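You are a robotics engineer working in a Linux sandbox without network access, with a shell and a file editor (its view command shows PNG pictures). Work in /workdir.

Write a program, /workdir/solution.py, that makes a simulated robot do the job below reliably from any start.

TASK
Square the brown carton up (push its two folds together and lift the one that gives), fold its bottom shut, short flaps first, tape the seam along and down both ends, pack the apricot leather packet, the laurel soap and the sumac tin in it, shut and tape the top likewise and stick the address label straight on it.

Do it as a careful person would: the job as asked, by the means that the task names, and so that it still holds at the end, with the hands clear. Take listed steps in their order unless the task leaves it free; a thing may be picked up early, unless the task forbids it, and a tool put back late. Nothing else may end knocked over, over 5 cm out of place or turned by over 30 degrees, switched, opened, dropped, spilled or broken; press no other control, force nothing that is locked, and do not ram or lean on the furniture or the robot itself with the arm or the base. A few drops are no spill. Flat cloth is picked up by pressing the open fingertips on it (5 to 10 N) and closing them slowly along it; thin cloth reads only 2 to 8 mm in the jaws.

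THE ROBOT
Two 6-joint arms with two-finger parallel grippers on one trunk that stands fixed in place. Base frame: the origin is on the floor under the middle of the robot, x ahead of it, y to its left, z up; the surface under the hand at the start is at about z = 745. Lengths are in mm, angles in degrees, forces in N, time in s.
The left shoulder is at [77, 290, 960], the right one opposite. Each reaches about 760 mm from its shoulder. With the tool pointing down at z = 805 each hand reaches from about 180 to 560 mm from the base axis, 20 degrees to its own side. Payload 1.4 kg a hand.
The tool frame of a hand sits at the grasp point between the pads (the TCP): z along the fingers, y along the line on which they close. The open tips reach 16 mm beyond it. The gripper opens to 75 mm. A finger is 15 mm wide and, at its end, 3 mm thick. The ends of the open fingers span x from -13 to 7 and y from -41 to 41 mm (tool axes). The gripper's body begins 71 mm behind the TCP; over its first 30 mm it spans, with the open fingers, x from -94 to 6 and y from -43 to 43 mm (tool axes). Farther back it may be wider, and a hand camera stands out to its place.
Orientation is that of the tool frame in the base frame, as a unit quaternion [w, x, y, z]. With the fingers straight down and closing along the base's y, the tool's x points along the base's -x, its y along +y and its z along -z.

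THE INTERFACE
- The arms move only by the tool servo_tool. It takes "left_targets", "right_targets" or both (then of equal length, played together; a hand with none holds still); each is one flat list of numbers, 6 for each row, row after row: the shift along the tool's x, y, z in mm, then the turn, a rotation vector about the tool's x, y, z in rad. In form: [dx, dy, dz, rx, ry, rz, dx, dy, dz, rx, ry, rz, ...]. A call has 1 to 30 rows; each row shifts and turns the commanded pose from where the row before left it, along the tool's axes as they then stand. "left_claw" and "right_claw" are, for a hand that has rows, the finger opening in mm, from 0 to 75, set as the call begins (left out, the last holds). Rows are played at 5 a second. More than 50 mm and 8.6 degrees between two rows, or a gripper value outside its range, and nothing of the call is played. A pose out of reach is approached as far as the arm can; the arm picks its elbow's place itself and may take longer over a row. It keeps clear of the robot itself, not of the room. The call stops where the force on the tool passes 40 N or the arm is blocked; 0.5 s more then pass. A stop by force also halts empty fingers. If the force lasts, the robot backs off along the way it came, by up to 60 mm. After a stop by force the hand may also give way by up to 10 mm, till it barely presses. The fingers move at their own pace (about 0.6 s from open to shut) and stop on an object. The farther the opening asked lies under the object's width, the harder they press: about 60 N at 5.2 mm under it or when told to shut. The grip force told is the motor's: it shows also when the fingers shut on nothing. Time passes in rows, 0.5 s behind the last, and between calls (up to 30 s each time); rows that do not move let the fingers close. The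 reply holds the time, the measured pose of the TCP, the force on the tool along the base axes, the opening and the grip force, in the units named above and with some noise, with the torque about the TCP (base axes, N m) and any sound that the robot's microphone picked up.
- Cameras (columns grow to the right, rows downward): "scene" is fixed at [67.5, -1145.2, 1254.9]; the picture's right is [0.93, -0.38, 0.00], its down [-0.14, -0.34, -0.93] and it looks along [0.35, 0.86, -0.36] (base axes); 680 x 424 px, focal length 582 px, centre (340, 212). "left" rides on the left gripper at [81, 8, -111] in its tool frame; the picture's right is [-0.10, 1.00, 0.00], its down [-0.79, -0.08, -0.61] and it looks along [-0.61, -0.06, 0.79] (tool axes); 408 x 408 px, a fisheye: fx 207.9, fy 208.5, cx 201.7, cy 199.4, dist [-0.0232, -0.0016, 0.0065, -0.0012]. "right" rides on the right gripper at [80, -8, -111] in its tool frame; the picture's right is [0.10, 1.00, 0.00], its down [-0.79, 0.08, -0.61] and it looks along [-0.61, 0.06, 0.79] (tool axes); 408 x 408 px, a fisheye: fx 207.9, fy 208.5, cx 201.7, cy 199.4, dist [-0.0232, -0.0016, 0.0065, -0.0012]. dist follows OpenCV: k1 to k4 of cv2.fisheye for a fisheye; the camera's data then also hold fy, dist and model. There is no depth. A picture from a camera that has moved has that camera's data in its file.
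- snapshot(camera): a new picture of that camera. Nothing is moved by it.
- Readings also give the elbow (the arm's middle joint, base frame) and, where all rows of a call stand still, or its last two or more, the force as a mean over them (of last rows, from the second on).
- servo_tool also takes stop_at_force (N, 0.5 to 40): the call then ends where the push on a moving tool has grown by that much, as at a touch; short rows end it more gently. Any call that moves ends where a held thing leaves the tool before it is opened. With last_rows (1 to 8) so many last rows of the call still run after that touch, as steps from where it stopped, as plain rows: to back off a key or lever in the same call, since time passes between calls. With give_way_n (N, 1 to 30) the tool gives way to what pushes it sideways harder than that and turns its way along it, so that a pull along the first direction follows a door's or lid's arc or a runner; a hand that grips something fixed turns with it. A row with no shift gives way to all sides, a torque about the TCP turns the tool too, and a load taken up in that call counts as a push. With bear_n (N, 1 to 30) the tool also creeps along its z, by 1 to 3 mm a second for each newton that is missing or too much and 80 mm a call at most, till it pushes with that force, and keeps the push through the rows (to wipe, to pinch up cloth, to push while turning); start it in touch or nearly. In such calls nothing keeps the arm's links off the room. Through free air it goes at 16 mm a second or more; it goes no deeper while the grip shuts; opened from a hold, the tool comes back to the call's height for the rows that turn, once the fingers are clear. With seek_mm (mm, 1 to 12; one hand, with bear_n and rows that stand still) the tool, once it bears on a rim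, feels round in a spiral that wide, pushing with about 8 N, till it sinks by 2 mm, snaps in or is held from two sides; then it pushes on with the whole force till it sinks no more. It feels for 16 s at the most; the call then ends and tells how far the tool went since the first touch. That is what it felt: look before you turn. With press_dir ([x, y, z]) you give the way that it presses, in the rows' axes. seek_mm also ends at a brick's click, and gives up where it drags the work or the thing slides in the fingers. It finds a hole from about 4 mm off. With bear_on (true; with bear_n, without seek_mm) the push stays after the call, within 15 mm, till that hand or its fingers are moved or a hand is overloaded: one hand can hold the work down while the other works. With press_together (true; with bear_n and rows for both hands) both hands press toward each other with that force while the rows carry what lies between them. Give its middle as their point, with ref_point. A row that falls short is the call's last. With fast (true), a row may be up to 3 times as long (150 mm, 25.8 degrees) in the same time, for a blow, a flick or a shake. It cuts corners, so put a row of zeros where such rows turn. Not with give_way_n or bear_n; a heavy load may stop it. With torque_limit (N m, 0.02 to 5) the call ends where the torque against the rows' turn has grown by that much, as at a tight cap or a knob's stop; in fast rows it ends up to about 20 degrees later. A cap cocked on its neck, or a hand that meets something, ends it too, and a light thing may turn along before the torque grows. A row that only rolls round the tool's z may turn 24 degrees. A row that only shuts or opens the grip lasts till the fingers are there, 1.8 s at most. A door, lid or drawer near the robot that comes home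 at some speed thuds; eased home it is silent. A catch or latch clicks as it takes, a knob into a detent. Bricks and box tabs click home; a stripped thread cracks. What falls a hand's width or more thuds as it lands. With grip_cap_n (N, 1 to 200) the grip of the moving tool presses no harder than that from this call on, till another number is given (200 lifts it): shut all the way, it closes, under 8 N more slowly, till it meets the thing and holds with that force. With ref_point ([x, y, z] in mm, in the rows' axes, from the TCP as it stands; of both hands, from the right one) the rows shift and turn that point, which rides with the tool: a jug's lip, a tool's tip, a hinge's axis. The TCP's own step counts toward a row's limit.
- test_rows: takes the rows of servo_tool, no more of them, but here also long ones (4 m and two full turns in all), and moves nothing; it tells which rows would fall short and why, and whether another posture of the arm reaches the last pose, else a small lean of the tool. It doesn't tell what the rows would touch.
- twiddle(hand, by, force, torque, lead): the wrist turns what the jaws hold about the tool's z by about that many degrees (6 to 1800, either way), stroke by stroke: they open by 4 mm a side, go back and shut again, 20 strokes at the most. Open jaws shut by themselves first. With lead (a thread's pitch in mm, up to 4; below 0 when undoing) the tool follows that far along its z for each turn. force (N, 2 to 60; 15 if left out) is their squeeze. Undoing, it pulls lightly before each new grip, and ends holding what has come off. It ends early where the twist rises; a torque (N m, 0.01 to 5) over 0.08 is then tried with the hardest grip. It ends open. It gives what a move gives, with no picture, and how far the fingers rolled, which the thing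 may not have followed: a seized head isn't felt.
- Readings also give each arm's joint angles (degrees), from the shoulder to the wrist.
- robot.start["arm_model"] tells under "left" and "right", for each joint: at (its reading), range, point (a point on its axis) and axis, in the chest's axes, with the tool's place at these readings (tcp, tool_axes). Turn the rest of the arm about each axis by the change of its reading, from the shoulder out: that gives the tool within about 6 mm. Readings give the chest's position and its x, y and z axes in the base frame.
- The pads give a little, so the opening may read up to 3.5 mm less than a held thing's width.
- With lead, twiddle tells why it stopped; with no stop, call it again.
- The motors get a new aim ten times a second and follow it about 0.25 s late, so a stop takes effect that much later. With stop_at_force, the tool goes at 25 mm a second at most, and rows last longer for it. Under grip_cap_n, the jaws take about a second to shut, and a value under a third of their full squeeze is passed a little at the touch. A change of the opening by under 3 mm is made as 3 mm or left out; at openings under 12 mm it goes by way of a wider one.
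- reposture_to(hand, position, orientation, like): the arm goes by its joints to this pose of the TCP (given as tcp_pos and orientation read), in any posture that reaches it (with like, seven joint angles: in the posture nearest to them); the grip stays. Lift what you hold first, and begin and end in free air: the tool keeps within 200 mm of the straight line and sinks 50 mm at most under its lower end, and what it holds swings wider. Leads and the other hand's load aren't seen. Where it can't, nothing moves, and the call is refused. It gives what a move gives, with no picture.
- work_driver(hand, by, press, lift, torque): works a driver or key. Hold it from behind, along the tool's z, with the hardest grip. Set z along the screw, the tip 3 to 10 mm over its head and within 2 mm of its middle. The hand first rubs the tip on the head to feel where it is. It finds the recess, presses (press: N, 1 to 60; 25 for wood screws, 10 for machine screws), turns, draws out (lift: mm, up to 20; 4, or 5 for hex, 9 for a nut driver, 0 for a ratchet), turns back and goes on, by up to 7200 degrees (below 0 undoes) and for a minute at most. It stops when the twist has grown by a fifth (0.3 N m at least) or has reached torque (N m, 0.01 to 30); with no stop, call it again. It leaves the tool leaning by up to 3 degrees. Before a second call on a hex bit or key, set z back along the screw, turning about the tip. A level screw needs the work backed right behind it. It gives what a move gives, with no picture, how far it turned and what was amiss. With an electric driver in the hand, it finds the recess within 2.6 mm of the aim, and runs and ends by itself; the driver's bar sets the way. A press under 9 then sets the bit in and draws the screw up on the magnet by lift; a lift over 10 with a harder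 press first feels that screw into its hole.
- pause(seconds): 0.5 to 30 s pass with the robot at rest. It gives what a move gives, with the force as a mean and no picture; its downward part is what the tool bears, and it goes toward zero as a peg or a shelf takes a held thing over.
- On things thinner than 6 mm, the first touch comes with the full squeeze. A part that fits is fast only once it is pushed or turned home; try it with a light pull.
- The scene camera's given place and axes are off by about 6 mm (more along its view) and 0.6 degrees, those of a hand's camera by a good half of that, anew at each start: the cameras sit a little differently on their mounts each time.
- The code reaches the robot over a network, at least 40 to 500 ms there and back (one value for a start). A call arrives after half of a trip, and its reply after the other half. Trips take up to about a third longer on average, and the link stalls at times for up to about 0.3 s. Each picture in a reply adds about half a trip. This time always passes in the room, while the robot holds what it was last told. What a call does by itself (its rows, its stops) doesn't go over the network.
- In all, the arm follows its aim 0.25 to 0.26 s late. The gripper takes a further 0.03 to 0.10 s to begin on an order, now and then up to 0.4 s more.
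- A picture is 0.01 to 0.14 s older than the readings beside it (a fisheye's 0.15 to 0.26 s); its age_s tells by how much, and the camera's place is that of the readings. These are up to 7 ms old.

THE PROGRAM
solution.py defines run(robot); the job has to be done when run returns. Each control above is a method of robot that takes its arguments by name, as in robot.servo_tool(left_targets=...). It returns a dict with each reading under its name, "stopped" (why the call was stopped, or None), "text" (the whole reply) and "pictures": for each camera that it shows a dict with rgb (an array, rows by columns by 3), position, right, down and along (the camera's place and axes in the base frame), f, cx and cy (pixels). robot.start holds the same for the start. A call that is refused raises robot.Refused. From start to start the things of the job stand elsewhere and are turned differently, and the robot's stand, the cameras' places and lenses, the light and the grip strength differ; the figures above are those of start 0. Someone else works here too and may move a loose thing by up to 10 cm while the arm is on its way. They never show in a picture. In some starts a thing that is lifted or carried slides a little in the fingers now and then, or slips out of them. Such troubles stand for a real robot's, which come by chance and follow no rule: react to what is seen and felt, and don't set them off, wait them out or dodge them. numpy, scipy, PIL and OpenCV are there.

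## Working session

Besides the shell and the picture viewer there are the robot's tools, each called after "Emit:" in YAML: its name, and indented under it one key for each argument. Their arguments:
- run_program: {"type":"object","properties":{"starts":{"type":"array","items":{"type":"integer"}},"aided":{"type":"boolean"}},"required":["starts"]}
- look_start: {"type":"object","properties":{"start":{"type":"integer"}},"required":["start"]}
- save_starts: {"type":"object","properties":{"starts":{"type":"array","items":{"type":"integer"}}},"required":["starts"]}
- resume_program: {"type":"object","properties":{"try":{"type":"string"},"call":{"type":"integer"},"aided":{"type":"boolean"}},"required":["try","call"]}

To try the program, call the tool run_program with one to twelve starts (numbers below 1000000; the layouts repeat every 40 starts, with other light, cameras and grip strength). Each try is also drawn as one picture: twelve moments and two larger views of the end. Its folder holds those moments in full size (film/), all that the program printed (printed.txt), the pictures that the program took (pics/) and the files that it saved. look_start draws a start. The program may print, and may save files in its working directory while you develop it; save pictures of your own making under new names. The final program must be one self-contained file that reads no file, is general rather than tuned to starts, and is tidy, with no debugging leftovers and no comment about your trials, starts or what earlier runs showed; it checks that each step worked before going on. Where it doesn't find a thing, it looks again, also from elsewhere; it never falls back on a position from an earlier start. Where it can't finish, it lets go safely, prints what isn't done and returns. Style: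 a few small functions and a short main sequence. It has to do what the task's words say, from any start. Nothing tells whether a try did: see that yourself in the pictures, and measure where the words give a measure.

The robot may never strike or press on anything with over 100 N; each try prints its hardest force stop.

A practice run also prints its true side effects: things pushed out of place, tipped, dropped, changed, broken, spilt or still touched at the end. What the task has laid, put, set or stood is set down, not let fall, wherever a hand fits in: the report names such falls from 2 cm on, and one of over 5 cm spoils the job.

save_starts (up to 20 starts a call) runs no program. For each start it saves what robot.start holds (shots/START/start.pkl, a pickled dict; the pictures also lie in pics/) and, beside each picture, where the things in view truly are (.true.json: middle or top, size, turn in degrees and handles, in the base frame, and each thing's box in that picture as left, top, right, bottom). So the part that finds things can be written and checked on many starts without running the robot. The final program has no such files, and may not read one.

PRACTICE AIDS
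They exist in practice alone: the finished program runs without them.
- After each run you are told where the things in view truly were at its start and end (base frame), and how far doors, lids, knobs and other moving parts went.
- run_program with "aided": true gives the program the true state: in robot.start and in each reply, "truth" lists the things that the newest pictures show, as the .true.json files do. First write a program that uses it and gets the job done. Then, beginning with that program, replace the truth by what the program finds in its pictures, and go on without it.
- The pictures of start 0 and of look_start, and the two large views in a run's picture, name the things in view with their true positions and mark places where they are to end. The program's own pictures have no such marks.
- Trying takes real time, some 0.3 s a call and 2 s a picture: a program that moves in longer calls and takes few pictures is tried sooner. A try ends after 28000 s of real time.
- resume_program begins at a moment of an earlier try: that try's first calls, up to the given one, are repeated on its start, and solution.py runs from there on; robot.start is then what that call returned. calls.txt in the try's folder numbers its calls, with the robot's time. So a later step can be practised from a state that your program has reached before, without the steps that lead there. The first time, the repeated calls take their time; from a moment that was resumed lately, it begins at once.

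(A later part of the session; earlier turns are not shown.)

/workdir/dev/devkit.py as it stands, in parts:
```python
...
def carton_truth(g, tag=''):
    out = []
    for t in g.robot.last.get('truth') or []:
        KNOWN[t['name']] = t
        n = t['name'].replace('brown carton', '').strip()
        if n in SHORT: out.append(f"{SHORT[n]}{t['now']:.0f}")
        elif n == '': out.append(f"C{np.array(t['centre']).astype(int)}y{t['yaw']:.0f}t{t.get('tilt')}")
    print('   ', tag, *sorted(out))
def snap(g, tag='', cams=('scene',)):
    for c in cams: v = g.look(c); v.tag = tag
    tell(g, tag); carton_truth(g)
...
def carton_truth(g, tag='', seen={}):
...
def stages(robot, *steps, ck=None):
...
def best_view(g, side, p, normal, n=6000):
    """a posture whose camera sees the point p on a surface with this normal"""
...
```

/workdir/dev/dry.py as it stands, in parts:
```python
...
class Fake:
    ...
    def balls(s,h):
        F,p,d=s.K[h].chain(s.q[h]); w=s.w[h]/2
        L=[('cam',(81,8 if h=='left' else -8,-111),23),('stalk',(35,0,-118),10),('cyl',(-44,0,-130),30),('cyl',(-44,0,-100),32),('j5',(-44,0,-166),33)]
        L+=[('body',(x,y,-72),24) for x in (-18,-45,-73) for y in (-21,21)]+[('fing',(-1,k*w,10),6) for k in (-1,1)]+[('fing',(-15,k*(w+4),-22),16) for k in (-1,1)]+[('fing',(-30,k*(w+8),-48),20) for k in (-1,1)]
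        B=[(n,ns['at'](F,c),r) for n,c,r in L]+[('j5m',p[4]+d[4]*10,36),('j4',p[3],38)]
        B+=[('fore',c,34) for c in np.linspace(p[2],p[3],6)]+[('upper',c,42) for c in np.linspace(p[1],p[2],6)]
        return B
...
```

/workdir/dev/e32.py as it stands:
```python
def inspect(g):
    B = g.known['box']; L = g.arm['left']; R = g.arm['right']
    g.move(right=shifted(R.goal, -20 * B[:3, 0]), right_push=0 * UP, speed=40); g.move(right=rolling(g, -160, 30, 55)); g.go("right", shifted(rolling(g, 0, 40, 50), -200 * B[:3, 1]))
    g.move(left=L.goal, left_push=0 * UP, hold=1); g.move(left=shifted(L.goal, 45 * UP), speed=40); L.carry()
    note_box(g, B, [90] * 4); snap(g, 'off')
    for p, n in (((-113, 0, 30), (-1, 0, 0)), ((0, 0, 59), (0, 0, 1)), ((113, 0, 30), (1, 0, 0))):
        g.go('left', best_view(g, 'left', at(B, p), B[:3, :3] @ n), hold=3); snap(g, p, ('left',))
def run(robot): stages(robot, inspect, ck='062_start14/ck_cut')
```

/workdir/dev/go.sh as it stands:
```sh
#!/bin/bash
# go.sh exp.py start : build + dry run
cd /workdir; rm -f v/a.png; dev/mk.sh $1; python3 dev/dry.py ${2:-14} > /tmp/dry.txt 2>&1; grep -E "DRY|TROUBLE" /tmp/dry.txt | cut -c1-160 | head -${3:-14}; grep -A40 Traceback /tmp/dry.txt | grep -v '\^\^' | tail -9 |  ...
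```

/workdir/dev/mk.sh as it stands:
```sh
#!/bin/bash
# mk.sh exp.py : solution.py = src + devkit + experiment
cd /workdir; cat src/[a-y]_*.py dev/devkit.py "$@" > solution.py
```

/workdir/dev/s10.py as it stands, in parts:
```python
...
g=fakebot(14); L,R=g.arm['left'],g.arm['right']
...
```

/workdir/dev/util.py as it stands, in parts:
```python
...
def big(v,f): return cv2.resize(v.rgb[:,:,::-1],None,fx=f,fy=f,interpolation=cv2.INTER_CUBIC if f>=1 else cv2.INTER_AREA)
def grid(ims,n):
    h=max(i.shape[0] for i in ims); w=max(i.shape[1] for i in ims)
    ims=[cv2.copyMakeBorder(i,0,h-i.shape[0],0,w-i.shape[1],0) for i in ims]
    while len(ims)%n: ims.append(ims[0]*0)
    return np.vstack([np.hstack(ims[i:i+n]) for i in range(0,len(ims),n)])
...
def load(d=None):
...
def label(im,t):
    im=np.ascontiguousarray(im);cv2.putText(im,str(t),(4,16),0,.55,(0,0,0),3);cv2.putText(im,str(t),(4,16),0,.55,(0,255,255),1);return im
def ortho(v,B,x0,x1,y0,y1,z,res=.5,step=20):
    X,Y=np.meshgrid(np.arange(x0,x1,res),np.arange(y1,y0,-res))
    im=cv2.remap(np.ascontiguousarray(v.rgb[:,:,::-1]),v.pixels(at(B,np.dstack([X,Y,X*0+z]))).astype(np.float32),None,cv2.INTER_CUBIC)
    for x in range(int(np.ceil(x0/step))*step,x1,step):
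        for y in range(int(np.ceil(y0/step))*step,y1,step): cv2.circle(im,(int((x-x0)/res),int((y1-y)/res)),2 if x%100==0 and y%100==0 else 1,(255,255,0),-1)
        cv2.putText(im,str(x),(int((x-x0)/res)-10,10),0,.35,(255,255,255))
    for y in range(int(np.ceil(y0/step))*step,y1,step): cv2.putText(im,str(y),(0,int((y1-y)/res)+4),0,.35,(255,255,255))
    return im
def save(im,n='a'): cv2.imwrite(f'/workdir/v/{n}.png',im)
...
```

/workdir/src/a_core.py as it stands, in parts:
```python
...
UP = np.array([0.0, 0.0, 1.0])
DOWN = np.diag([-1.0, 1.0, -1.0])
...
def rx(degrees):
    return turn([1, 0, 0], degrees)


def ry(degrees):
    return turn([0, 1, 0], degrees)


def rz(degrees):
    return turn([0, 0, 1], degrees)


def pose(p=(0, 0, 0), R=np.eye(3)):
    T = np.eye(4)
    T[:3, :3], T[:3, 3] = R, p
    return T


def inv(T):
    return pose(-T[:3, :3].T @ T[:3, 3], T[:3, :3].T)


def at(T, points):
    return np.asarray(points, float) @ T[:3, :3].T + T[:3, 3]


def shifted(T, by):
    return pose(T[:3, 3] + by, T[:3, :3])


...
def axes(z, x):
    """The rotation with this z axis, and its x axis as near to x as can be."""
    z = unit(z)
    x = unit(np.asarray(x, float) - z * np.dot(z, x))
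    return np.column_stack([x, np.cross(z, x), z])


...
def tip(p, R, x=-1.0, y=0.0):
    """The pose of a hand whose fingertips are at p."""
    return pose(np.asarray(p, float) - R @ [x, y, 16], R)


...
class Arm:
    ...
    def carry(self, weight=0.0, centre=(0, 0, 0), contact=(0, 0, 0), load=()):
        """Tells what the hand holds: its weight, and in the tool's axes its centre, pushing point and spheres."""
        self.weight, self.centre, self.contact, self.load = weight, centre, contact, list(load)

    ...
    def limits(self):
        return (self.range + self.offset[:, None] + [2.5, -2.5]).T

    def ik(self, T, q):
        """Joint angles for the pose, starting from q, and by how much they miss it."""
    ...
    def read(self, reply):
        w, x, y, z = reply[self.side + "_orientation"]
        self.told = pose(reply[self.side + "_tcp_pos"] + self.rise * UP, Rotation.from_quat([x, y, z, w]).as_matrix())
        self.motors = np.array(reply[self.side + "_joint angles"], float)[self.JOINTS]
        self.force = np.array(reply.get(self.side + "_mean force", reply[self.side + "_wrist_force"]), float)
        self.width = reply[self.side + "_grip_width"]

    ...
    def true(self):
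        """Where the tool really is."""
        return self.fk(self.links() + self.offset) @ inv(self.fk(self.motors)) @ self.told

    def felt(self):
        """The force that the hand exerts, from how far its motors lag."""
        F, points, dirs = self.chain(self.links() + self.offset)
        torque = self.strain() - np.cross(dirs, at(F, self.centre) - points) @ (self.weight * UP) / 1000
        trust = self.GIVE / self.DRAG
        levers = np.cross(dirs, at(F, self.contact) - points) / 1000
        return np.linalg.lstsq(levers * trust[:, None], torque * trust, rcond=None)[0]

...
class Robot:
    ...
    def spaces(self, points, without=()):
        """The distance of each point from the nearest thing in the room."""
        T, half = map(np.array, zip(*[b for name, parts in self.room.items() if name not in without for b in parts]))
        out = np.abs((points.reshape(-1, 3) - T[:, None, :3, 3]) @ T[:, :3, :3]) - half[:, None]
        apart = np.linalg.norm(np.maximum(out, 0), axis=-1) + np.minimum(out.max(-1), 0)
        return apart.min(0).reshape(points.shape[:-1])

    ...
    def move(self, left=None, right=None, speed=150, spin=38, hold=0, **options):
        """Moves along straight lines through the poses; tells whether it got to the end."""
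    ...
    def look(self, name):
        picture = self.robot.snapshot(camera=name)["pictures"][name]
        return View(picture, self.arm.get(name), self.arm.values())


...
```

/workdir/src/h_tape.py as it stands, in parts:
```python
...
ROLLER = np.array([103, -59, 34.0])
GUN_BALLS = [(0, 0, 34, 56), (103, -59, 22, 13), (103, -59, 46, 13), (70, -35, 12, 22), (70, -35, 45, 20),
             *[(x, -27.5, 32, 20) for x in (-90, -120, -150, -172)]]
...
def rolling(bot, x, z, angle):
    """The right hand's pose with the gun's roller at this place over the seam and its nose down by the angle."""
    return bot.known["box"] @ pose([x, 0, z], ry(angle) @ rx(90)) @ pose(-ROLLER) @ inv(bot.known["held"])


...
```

View /workdir/v/a.png

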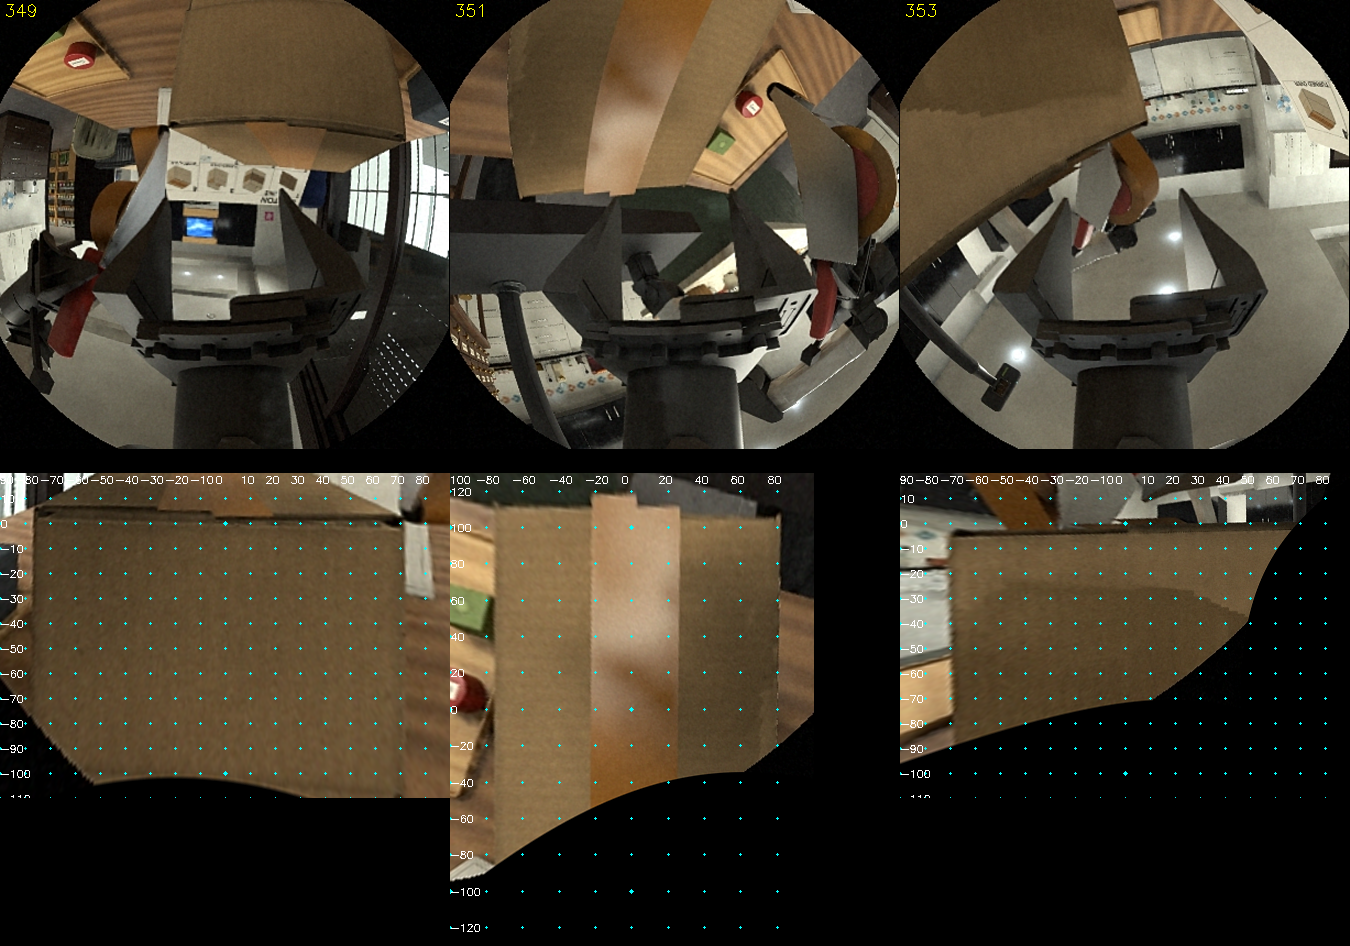

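```bash
cd /workdir
cat > dev/e33.py <<'EOF'
def st(g, x, z, a, fx, fz, **k):
    B = g.known['box']
    g.move(right=rolling(g, x, z, a), right_push=fx * B[:3, 0] + fz * UP + k.get('fy', 0) * B[:3, 1], speed=k.get('speed', 30), spin=15, hold=2)
    R = g.arm['right']; G = inv(B) @ R.true() @ g.known['held']
    print(g.robot.n, (x, z, a), 'roller', at(G, ROLLER), 'alpha', round(np.degrees(np.arctan2(-G[2, 0], G[0, 0]))), 'P', R.felt() @ B[:3, :3])
    if k.get('look'): g.look('scene'); carton_truth(g)
def near_test(g):
    L = g.arm['left']
    g.move(left=L.goal, left_push=-20 * UP, hold=3)
    for a in (42, 28, 14):
        st(g, -128, 10, a, 7, 0); st(g, -128, 30, a, 7, 1); st(g, -128, 48, a, 7, 1, look=1); st(g, -128, 30, a, 7, -1); st(g, -128, 10, a, 7, -1, look=1)
def run(robot): stages(robot, near_test, ck='062_start14/ck_tape2')
EOF
dev/go.sh dev/e33.py 14
```

```text
TROUBLE the right hand cannot reach [ 155. -127.  989.]
built
```

```bash
cd /workdir; sed -i 's/for a in (42, 28, 14)/for a in (42, 30, 20)/' dev/e33.py; dev/go.sh dev/e33.py 14; grep roller /tmp/dry.txt | tail -6
```

```text
TROUBLE the right hand cannot reach [ 156. -127.  991.]
built
337 (-128, 10, 42) roller [-109.2   10.1   50.9] alpha 35 P [ 5.5  3.3 -7. ]
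339 (-128, 10, 30) roller [-113.9    7.9   54.4] alpha 23 P [ 8.   4.3 -6.7]
340 (-128, 30, 30) roller [-114.5    7.9   74. ] alpha 24 P [ 9.   4.9 -7.2]
341 (-128, 48, 30) roller [-114.8    7.9   91.9] alpha 24 P [ 8.5  4.6 -6.9]
343 (-128, 30, 30) roller [-113.5    7.8   75.8] alpha 23 P [ 7.4  4.  -6.4]
344 (-128, 10, 30) roller [-113.     7.8   56. ] alpha 23 P [ 7.8  4.2 -6.6]
```

```bash
cd /workdir; sed -i 's/for a in (42, 30, 20)/for a in (42, 28)/' dev/e33.py; dev/go.sh dev/e33.py 14
```

```text
built
```

Emit:
resume_program:
  try: "062_start14"
  call: 330
  aided: true

```text
start 14: the program ran to its end; ended at 711 s after 15 calls; force stops 0; side effects: parcel back bottom is still touched; parcel front bottom is still touched; parcel gun is still touched; picture: runs/064_start14/film.png
truly, at the start (base frame, mm): apricot leather packet middle [402.0, 390.0, 760.0], turned -170.0 degrees; brown carton inside top [446.0, -24.0, 823.0], turned -90.0 degrees; laurel soap middle [360.0, -362.0, 766.0], turned -90.0 degrees; sumac tin middle [460.0, -366.0, 763.0], turned -94.0 degrees; address label middle [427.0, 255.0, 825.0], turned -170.0 degrees; brown carton back bottom flap middle [402.0, -174.0, 756.0], turned to 0.0 degrees (shut 90.0, open 0.0); brown carton right bottom flap middle [406.0, -209.0, 749.0], turned to -0.0 degrees (shut 90.0, open 0.0); brown carton left bottom flap middle [406.0, 11.0, 753.0], turned to 0.0 degrees (shut 90.0, open 0.0); label feeder middle [433.0, 222.0, 787.0], turned -170.0 degrees; brown carton front bottom flap middle [402.0, -24.0, 747.0], turned to 0.0 degrees (shut 90.0, open 0.0); brown carton back wall middle [496.0, -173.0, 756.0], turned to 178.0 degrees (shut 90.0, open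 0.0); brown carton right wall middle [496.0, -209.0, 749.0], turned to 2.0 degrees (shut 90.0, open 0.0); brown carton left wall middle [495.0, 12.0, 753.0], turned to 2.0 degrees (shut 90.0, open 0.0); label tray middle [420.0, 297.0, 751.0], turned -170.0 degrees; brown carton back top flap middle [590.0, -173.0, 756.0], turned to 0.0 degrees (shut 90.0, open 0.0); brown carton right top flap middle [586.0, -208.0, 749.0], turned to -0.0 degrees (shut 90.0, open 0.0)
truly, at the end (base frame, mm): brown carton middle [462.0, -133.0, 876.0], turned 15.0 degrees; apricot leather packet middle [402.0, 391.0, 760.0], turned -169.0 degrees; brown carton inside top [442.0, -59.0, 926.0], turned 15.0 degrees; laurel soap middle [360.0, -362.0, 766.0], turned -90.0 degrees; sumac tin middle [460.0, -366.0, 763.0], turned -94.0 degrees; brown carton back bottom flap middle [438.0, -20.0, 932.0], turned to 90.3 degrees (shut 90.0, open 0.0); brown carton front bottom flap middle [452.0, -96.0, 932.0], turned to 90.4 degrees (shut 90.0, open 0.0); red tape gun middle [224.0, -115.0, 989.0], turned 17.0 degrees; brown carton left bottom flap middle [374.0, -79.0, 926.0], turned to 93.5 degrees (shut 90.0, open 0.0); brown carton back wall middle [428.0, 17.0, 876.0], turned to 92.6 degrees (shut 90.0, open 0.0); brown carton left wall middle [337.0, -87.0, 876.0], turned to 87.5 degrees (shut 90.0, open 0.0); brown carton back top flap middle [428.0, 17.0, 783.0], turned to 0.6 degrees (shut 90.0, open 0.0); brown carton front top flap middle [462.0, -132.0, 783.0], turned to 0.9 degrees (shut 90.0, open 0.0); brown carton left top flap middle [337.0, -87.0, 787.0], turned to -0.0 degrees (shut 90.0, open 0.0); label feeder middle [433.0, 223.0, 787.0], turned -169.0 degrees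; carton leaflet middle [807.0, -115.0, 878.0], turned -103.0 degrees
truly, parts that move: brown carton back bottom flap turns from 90 (shut) to 0 (open) degrees: 0 at the start, 0 to 90.3 on the way, 90.3 at the end; brown carton right bottom flap turns from 90 (shut) to 0 (open) degrees: -0 at the start, -0 to -0 on the way, -0 at the end; brown carton left bottom flap turns from 90 (shut) to 0 (open) degrees: 0 at the start, 0 to 93.5 on the way, 93.5 at the end; brown carton front bottom flap turns from 90 (shut) to 0 (open) degrees: 0 at the start, 0 to 90.4 on the way, 90.4 at the end; brown carton back wall turns from 90 (shut) to 0 (open) degrees: 178 at the start, 92.5 to 178 on the way, 92.6 at the end; brown carton right wall turns from 90 (shut) to 0 (open) degrees: 2 at the start, 2 to 2 on the way, 2 at the end; brown carton left wall turns from 90 (shut) to 0 (open) degrees: 2 at the start, 2 to 87.5 on the way, 87.5 at the end; brown carton back top flap turns from 90 (shut) to 0 (open) degrees: 0 at the start, 0 to 0.6 on the way, 0.6 at the end
  call 332 heard: snap, rip
332 (-128, 10, 42) roller [-127.    -1.9    8.2] alpha 42 P [ 7.6  0.5 -0.8]
  call 333 heard: rip
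333 (-128, 30, 42) roller [-126.3   -0.6   30.2] alpha 42 P [7.  0.1 0.8]
  call 334 heard: rip
334 (-128, 48, 42) roller [-125.7    1.4   49.2] alpha 42 P [ 7.7  0.3 -0.1]
      soap[ 360 -362  766]y-90t0 B93 Bb90 Bt1 C[ 462 -133  876]y15t90 Fb90 Ft1 L88 Lb94 Lt-0 acket[402 391 760]y-169t0 c tin[ 460 -366  763]y-94t0 e gun[ 252 -105 1049]y17t90 eeder[433 223 787]y-169t0 label[427 255 825]y-169t0
  call 336 heard: rip
336 (-128, 30, 42) roller [-126.4   -0.5   31.2] alpha 42 P [ 7.3  0.3 -1.5]
  call 337 heard: rip
337 (-128, 10, 42) roller [-126.6   -0.2   11.1] alpha 42 P [ 7.7  0.6 -1.8]
     e gun[ 252 -106 1012]y17t90
339 (-128, 10, 28) roller [-126.5   -4.     8.5] alpha 28 P [10.9  2.3 -2.6]
  call 340 heard: rip
340 (-128, 30, 28) roller [-125.8    0.4   34.5] alpha 27 P [11.   2.1 -1.9]
  call 341 heard: rip
341 (-128, 48, 28) roller [-126.     1.4   51.3] alpha 27 P [ 9.6  1.3 -1.1]
     e gun[ 221 -114 1031]y17t90
  call 343 heard: rip
343 (-128, 30, 28) roller [-126.8   -0.9   30.8] alpha 28 P [10.1  1.7 -3.3]
  call 344 heard: rip
344 (-128, 10, 28) roller [-126.7   -1.9   10.7] alpha 28 P [11.7  2.7 -4.2]
     e gun[ 224 -115  989]y17t90
checkpoint near_test at call 345
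345  l [455. -60. 932.] e[ 1.  0. -5.] a1 P[ -0.4   0.4 -19.6] w75 r [ 313. -100.  888.] e[ 2. -1.  1.] a0 P[10.6  5.6 -4.2] w22
```

```bash
cd /workdir; python3 - <<'EOF'
s=open('/workdir/dev/e32.py').read()
s=s.replace("062_start14/ck_cut","064_start14/ck_near_test").replace(", ((0, 0, 59), (0, 0, 1)), ((113, 0, 30), (1, 0, 0)))",",)")
s=s.replace("g.move(right=shifted(R.goal, -20 * B[:3, 0]), right_push=0 * UP, speed=40);","g.move(right=rolling(g, -128, 10, 42), right_push=2 * B[:3, 0], spin=15); g.move(right=shifted(R.goal, -20 * B[:3, 0]), right_push=0 * UP, speed=40); snap(g, 'away');")
open('/workdir/dev/e32.py','w').write(s)
EOF
dev/go.sh dev/e32.py 14
```

```text
built
```

Emit:
resume_program:
  try: "064_start14"
  call: 345
  aided: true

```text
start 14: the program ran to its end; ended at 740 s after 11 calls; force stops 0; side effects: parcel gun is still touched; picture: runs/065_start14/film.png
truly, at the start (base frame, mm): apricot leather packet middle [402.0, 390.0, 760.0], turned -170.0 degrees; brown carton inside top [446.0, -24.0, 823.0], turned -90.0 degrees; laurel soap middle [360.0, -362.0, 766.0], turned -90.0 degrees; sumac tin middle [460.0, -366.0, 763.0], turned -94.0 degrees; address label middle [427.0, 255.0, 825.0], turned -170.0 degrees; brown carton back bottom flap middle [402.0, -174.0, 756.0], turned to 0.0 degrees (shut 90.0, open 0.0); brown carton right bottom flap middle [406.0, -209.0, 749.0], turned to -0.0 degrees (shut 90.0, open 0.0); brown carton left bottom flap middle [406.0, 11.0, 753.0], turned to 0.0 degrees (shut 90.0, open 0.0); label feeder middle [433.0, 222.0, 787.0], turned -170.0 degrees; brown carton front bottom flap middle [402.0, -24.0, 747.0], turned to 0.0 degrees (shut 90.0, open 0.0);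 brown carton back wall middle [496.0, -173.0, 756.0], turned to 178.0 degrees (shut 90.0, open 0.0); brown carton right wall middle [496.0, -209.0, 749.0], turned to 2.0 degrees (shut 90.0, open 0.0); brown carton left wall middle [495.0, 12.0, 753.0], turned to 2.0 degrees (shut 90.0, open 0.0); label tray middle [420.0, 297.0, 751.0], turned -170.0 degrees; brown carton back top flap middle [590.0, -173.0, 756.0], turned to 0.0 degrees (shut 90.0, open 0.0); brown carton right top flap middle [586.0, -208.0, 749.0], turned to -0.0 degrees (shut 90.0, open 0.0)
truly, at the end (base frame, mm): brown carton middle [462.0, -133.0, 876.0], turned 15.0 degrees; brown carton inside top [442.0, -59.0, 926.0], turned 15.0 degrees; laurel soap middle [360.0, -362.0, 766.0], turned -90.0 degrees; sumac tin middle [460.0, -366.0, 763.0], turned -94.0 degrees; address label middle [427.0, 255.0, 825.0], turned -169.0 degrees; red tape gun middle [448.0, -257.0, 1049.0], turned 19.0 degrees; brown carton left bottom flap middle [374.0, -79.0, 926.0], turned to 93.5 degrees (shut 90.0, open 0.0); brown carton left wall middle [337.0, -87.0, 876.0], turned to 87.4 degrees (shut 90.0, open 0.0); brown carton front bottom flap middle [452.0, -96.0, 932.0], turned to 90.4 degrees (shut 90.0, open 0.0); brown carton back bottom flap middle [438.0, -20.0, 932.0], turned to 90.3 degrees (shut 90.0, open 0.0); brown carton back wall middle [428.0, 17.0, 876.0], turned to 92.5 degrees (shut 90.0, open 0.0); brown carton left top flap middle [337.0, -87.0, 787.0], turned to -0.0 degrees (shut 90.0, open 0.0); brown carton front top flap middle [462.0, -132.0, 783.0], turned to 0.8 degrees (shut 90.0, open 0.0); brown carton back top flap middle [428.0, 17.0, 783.0], turned to 0.6 degrees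 (shut 90.0, open 0.0); tape gun tray middle [420.0, -449.0, 751.0], turned -94.0 degrees; label feeder middle [433.0, 223.0, 787.0], turned -169.0 degrees
truly, parts that move: brown carton back bottom flap turns from 90 (shut) to 0 (open) degrees: 0 at the start, 0 to 90.3 on the way, 90.3 at the end; brown carton right bottom flap turns from 90 (shut) to 0 (open) degrees: -0 at the start, -0 to -0 on the way, -0 at the end; brown carton left bottom flap turns from 90 (shut) to 0 (open) degrees: 0 at the start, 0 to 93.5 on the way, 93.5 at the end; brown carton front bottom flap turns from 90 (shut) to 0 (open) degrees: 0 at the start, 0 to 90.4 on the way, 90.4 at the end; brown carton back wall turns from 90 (shut) to 0 (open) degrees: 178 at the start, 92.5 to 178 on the way, 92.5 at the end; brown carton right wall turns from 90 (shut) to 0 (open) degrees: 2 at the start, 2 to 2 on the way, 2 at the end; brown carton left wall turns from 90 (shut) to 0 (open) degrees: 2 at the start, 2 to 87.5 on the way, 87.4 at the end; brown carton back top flap turns from 90 (shut) to 0 (open) degrees: 0 at the start, 0 to 0.6 on the way, 0.6 at the end
348 away l [455. -60. 932.] e[ 1.  0. -5.] a1 P[ -0.4   0.4 -19.6] w75 r [ 288. -104.  885.] e[-4. -0. -1.] a1 P[ 1.7  1.7 -1.7] w22
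      soap[ 360 -362  766]y-90t0 B92 Bb90 Bt1 C[ 462 -133  876]y15t90 Fb90 Ft1 L88 Lb94 Lt-0 acket[402 391 760]y-169t0 aflet[ 807 -115  878]y-103t0 c tin[ 460 -366  763]y-94t0 e gun[ 230 -112 1010]y17t90 eeder[433 223 787]y-169t0
  call 350 heard: snap
354 off l [448. -52. 993.] e[ 1. -1. -0.] a1 P[-0.   0.1  0.4] w75 r [ 478. -258.  912.] e[-8.  1. -5.] a2 P[ 0.8  0.1 -0.3] w22
     L87 e gun[ 448 -256 1049]y19t92 label[427 255 825]y-169t0
view score 1.07 [ 68.  26.  84.  30. 138.  52.]
356 (-113, 0, 30) l [ 341. -125.  992.] e[ 0. -1.  0.] a0 P[ 0.9 -0.5 -1. ] w75 r [ 478. -258.  912.] e[-8.  1. -5.] a2 P[ 0.8  0.2 -0.4] w22
     e gun[ 448 -257 1049]y19t92
checkpoint inspect at call 356
356  l [ 341. -125.  992.] e[ 0. -1.  0.] a0 P[ 0.9 -0.5 -1. ] w75 r [ 478. -258.  912.] e[-8.  1. -5.] a2 P[ 0.8  0.2 -0.4] w22
```

```bash
cd /workdir/dev
python3 -c "
from util import *
V,a,log=load('065')
B=pickle.load(open('/workdir/runs/065_start14/ck_inspect.pkl','rb'))['known']['box']
ims=[label(big(v,2.)[200:650,450:900],v.n) for v in V[:2]]+[label(big(V[2],1.1),V[2].n)]
ims+=[ortho(V[2],B@pose([-113.6,0,59],axes([-1,0,0],[0,-1,0])),-90,90,-110,20,0,.4,10)]
save(grid(ims,4))
"
```

```text
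(no output)
```

View /workdir/v/a.png

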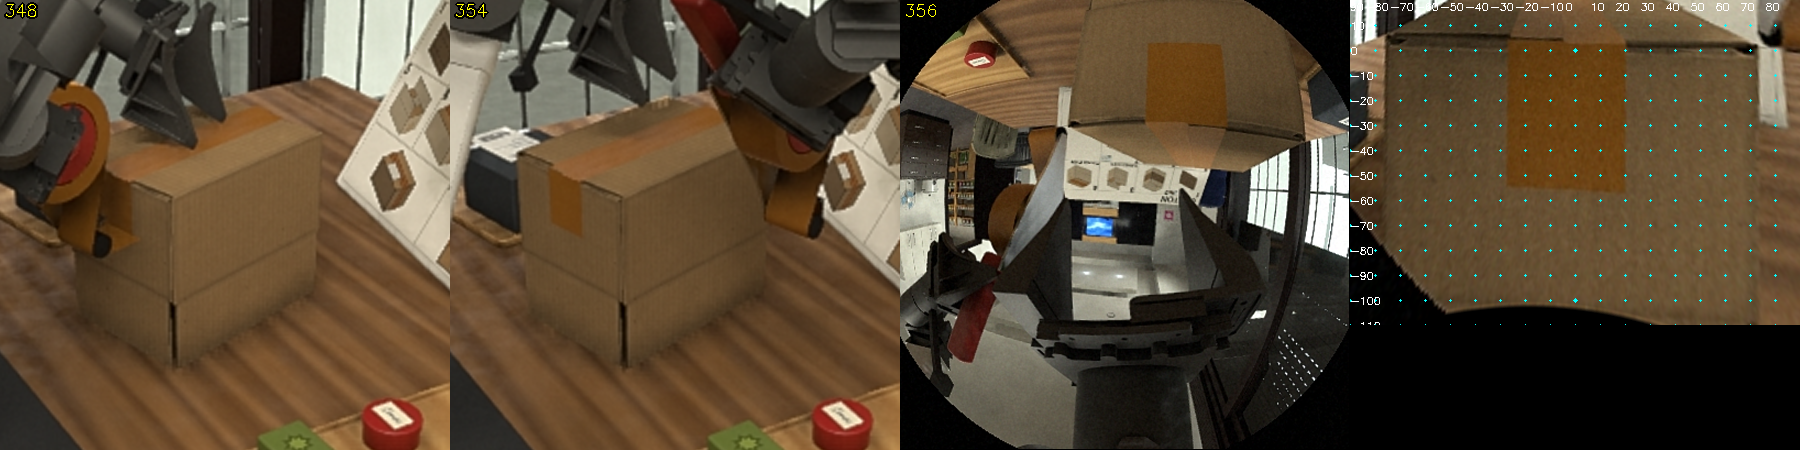

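```bash
cd /workdir/dev
cat > s14.py <<'EOF'
from s10 import *
def upright(p,a): return pose(p,ry(a)@rx(90))@pose(-ROLLER)
print(R.range.T)
path=[((135,0,6),75),((125,0,6),75),((125,0,52),62),((110,0,71),52),((-114,0,71),40),((-140,0,55),38),((-125,0,4),36),((-140,0,4),55)]
for gt,gx in ((45,-72),(35,-78),(25,-82)):
  grip=tip([gx,-27.5,12],ry(-gt)@DOWN); R.width=22
  R.carry(3.2,load=[(*at(inv(grip),b[:3]),b[3]) for b in GUN_BALLS]); print('grip',gt)
  for z in (875.5,804.3):
    for x,y,yaw in ((400,-80,14),(415,-75,14),(435,-70,14),(455,-65,14),(415,-110,10),(415,-40,18),(400,0,25),(400,40,30),(380,70,40)):
      B=pose([x,y,z],rz(yaw)); out=[]; R.q=np.array([13,30,70,50,45,89.])
      for p,a in path:
        q,miss=R.ik(B@upright(p,a)@grip,R.q); R.q=q; c,r=R.balls(q); lo,hi=R.limits()
        m=np.minimum(q-lo,hi-q); m[2]=min(m[2],(q[2]-25)/2); tr=(g.spaces(c,('c','table'))-r).min()
        out.append(f'miss{miss:.0f}' if miss>3 else f'{m.min():.0f}j{m.argmin()+1}' if m.min()<tr/2 else f'{tr/2:.0f}b')
      print('  ',round(z),(x,y,yaw),*[o.ljust(7) for o in out])
EOF
python3 s14.py
```

```text
[[-148.  -88.    2.  -88.    2. -118.]
 [ 173.  118.  175.   88.  178.  118.]]
grip 45
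   876 (400, -80, 14) miss8   4j4     22j3    27j6    27j2    16j2    9j2     29j6   
   876 (415, -75, 14) miss37  miss16  miss502 miss512 miss568 miss563 miss516 miss500
   876 (435, -70, 14) miss35  miss38  14j3    26j6    28j6    24j2    13j3    28j6   
   876 (455, -65, 14) miss38  miss35  8j3     26j3    27j6    27j3    13j3    27j6   
   876 (415, -110, 10) miss13  3j4     22j3    28j6    28j2    18j2    12j2    29j4   
   876 (415, -40, 18) miss33  miss37  15j3    25j6    25j6    23j2    12j3    25j6   
   876 (400, 0, 25) miss37  miss36  9j3     26j3    29j6    28j3    14j3    29j6   
   876 (400, 40, 30) miss54  miss47  miss7   21j3    30j6    29j3    16j3    30j6   
   876 (380, 70, 40) miss73  miss66  miss26  14j3    28j5    26j5    24j3    33j4   
   804 (400, -80, 14) 16j3    18j3    27j6    27j6    16j3    6j2     miss14  15j3   
   804 (415, -75, 14) 11j3    14j3    26j6    26j6    16j3    10j3    miss25  16j3   
   804 (435, -70, 14) -0j3    7j3     24j3    26j6    17j3    10j3    miss26  18j3   
   804 (455, -65, 14) miss14  miss12  miss442 miss451 miss496 miss493 miss449 miss428
   804 (415, -110, 10) 16j3    18j3    28j6    28j6    17j3    9j2     miss12  16j3   
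   804 (415, -40, 18) 2j3     8j3     25j3    25j6    16j3    10j3    miss30  18j3   
   804 (400, 0, 25) miss12  miss3   miss440 miss449 miss497 miss493 miss449 miss428
   804 (400, 40, 30) miss36  miss27  13j3    27j6    21j3    13j3    1j3     25j3   
   804 (380, 70, 40) miss54  miss46  -0j3    24j3    28j5    21j3    11j3    26b    
grip 35
   876 (400, -80, 14) 0j4     5j4     22j3    29j5    22j5    19j4    13j3    26j5   
   876 (415, -75, 14) miss12  miss22  19j3    29j5    24j5    21j5    13j3    27j5   
   876 (435, -70, 14) miss34  miss37  14j3    28j3    25j5    23j5    13j3    27j5   
   876 (455, -65, 14) miss38  miss35  7j3     25j3    25j5    24j5    14j3    27j5   
   876 (415, -110, 10) miss6   4j4     22j3    28j5    21j5    11j4    15j3    25j5   
   876 (415, -40, 18) miss32  miss35  15j3    28j6    26j5    24j5    12j3    28j5   
   876 (400, 0, 25) miss38  miss36  9j3     25j3    24j5    22j5    14j3    27j5   
   876 (400, 40, 30) miss56  miss49  miss13  miss485 miss510 miss498 miss445 miss440
   876 (380, 70, 40) miss79  miss73  miss35  10j3    18j5    17j5    16j5    24j5   
   804 (400, -80, 14) 15j3    18j3    29j5    29j5    16j3    11j3    miss18  15j3   
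   804 (415, -75, 14) 11j3    14j3    27j3    29j5    16j3    10j3    miss22  16j3   
   804 (435, -70, 14) -2j3    6j3     24j3    29j5    17j3    10j3    miss16  19j3   
   804 (455, -65, 14) miss16  miss8   19j3    29j5    19j3    11j3    0j3     22j3   
   804 (415, -110, 10) 15j3    18j3    29j5    28j5    17j3    13j3    miss6   16j3   
   804 (415, -40, 18) 1j3     7j3     24j3    28j6    16j3    9j3     miss25  18j3   
   804 (400, 0, 25) miss13  miss5   miss408 miss416 miss468 miss462 miss415 miss399
   804 (400, 40, 30) miss39  miss29  12j3    28j3    23j3    14j3    4j3     27j3   
   804 (380, 70, 40) miss59  miss52  miss10  miss402 miss424 miss412 miss360 miss364
grip 25
   876 (400, -80, 14) 0j4     4j4     19j5    18j5    12j5    9j4     10j5    16j5   
   876 (415, -75, 14) miss14  miss20  18j3    18j5    13j5    11j5    11j5    16j5   
   876 (435, -70, 14) miss36  miss38  13j3    18j5    14j5    12j5    12j5    17j5   
   876 (455, -65, 14) miss40  miss37  5j3     18j5    14j5    13j5    13j5    17j5   
   876 (415, -110, 10) miss13  2j4     19j5    18j5    11j5    0j4     10j5    16j5   
   876 (415, -40, 18) miss32  miss34  14j3    19j5    15j5    13j5    13j5    17j5   
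   876 (400, 0, 25) miss41  miss39  7j3     18j5    13j5    12j5    12j5    16j5   
   876 (400, 40, 30) miss58  miss52  miss15  17j3    14j5    12j5    12j5    16j5   
   876 (380, 70, 40) miss88  miss83  miss49  1j3     11j5    8j4     10j5    14j4   
   804 (400, -80, 14) 14j3    17j3    19j5    18j5    12j5    11j5    1j3     16j5   
   804 (415, -75, 14) 9j3     13j3    19j5    18j5    13j5    11j5    1j3     16j5   
   804 (435, -70, 14) -7j3    miss338 miss370 miss377 miss438 miss432 miss384 miss384
   804 (455, -65, 14) miss19  miss13  17j3    18j5    14j5    13j5    4j3     17j5   
   804 (415, -110, 10) 14j3    17j3    19j5    18j5    11j5    11j5    4j3     16j5   
   804 (415, -40, 18) -2j3    6j3     19j5    19j5    15j5    10j3    0j3     17j5   
   804 (400, 0, 25) miss17  miss12  miss372 miss376 miss428 miss421 miss372 miss374
   804 (400, 40, 30) miss42  miss33  8j3     18j5    14j5    12j5    10j3    16j5   
   804 (380, 70, 40) miss68  miss62  miss24  15j3    11j5    11j5    10j5    16j5   
```

```bash
cd /workdir/runs; for d in 042* 043* 044* 045* 05[6-9]* 06*; do echo $d $(stat -c '%y' $d/solution.py | cut -c12-19) $(stat -c '%y' $d/printed.txt | cut -c12-19) $(stat -c '%y' $d/film.png | cut -c12-19) $(ls $d/pics | grep -c png) $(tail -1 $d/calls.txt | cut -c1-60); done
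```

```text
042_start14 08:34:30 08:36:57 00:00:00 15 133 239.7 s snapshot
043_start0 08:41:11 08:42:38 00:00:00 28 37 57.5 s snapshot
043_start1 08:41:09 08:42:33 00:00:00 28 37 50.6 s snapshot
043_start11 08:41:13 08:42:32 00:00:00 28 37 49.3 s snapshot
043_start14 08:41:12 08:42:50 00:00:00 28 37 66.5 s snapshot
043_start18 08:40:47 08:42:07 00:00:00 28 37 52.6 s snapshot
043_start21 08:40:47 08:42:19 00:00:00 28 37 61.4 s snapshot
043_start33 08:41:41 08:42:59 00:00:00 28 37 54.1 s snapshot
043_start35 08:40:47 08:42:08 00:00:00 28 37 51.0 s snapshot
043_start37 08:41:39 08:42:56 00:00:00 28 37 50.5 s snapshot
043_start5 08:41:37 08:43:00 00:00:00 28 37 52.5 s snapshot
043_start8 08:40:47 08:42:11 00:00:00 28 37 56.6 s snapshot
043_start9 08:41:42 08:43:05 00:00:00 28 37 58.0 s snapshot
044_start14 09:07:37 09:12:57 00:00:00 40 101 201.3 s snapshot
045_start14 09:14:19 09:19:11 00:00:00 9 101 200.2 s snapshot
056_start14 12:16:42 12:21:25 00:00:00 31 202 424.7 s snapshot
057_start14 12:30:18 12:34:48 00:00:00 12 198 420.3 s snapshot
058_start14 12:55:23 13:00:21 00:00:00 23 258 568.4 s snapshot
059_start14 13:04:41 13:09:26 00:00:00 14 289 622.4 s snapshot
060_start14 13:11:08 13:13:29 00:00:00 11 308 650.4 s snapshot
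061_start14 13:15:40 13:18:19 00:00:00 13 336 695.5 s snapshot
062_start14 13:41:17 13:42:47 00:00:00 15 340 699.9 s snapshot
063_start14 13:44:30 13:46:53 00:00:00 5 353 742.4 s snapshot
064_start14 13:49:55 13:51:32 00:00:00 5 345 710.8 s snapshot
065_start14 13:52:34 13:53:49 00:00:00 4 356 739.8 s snapshot
```

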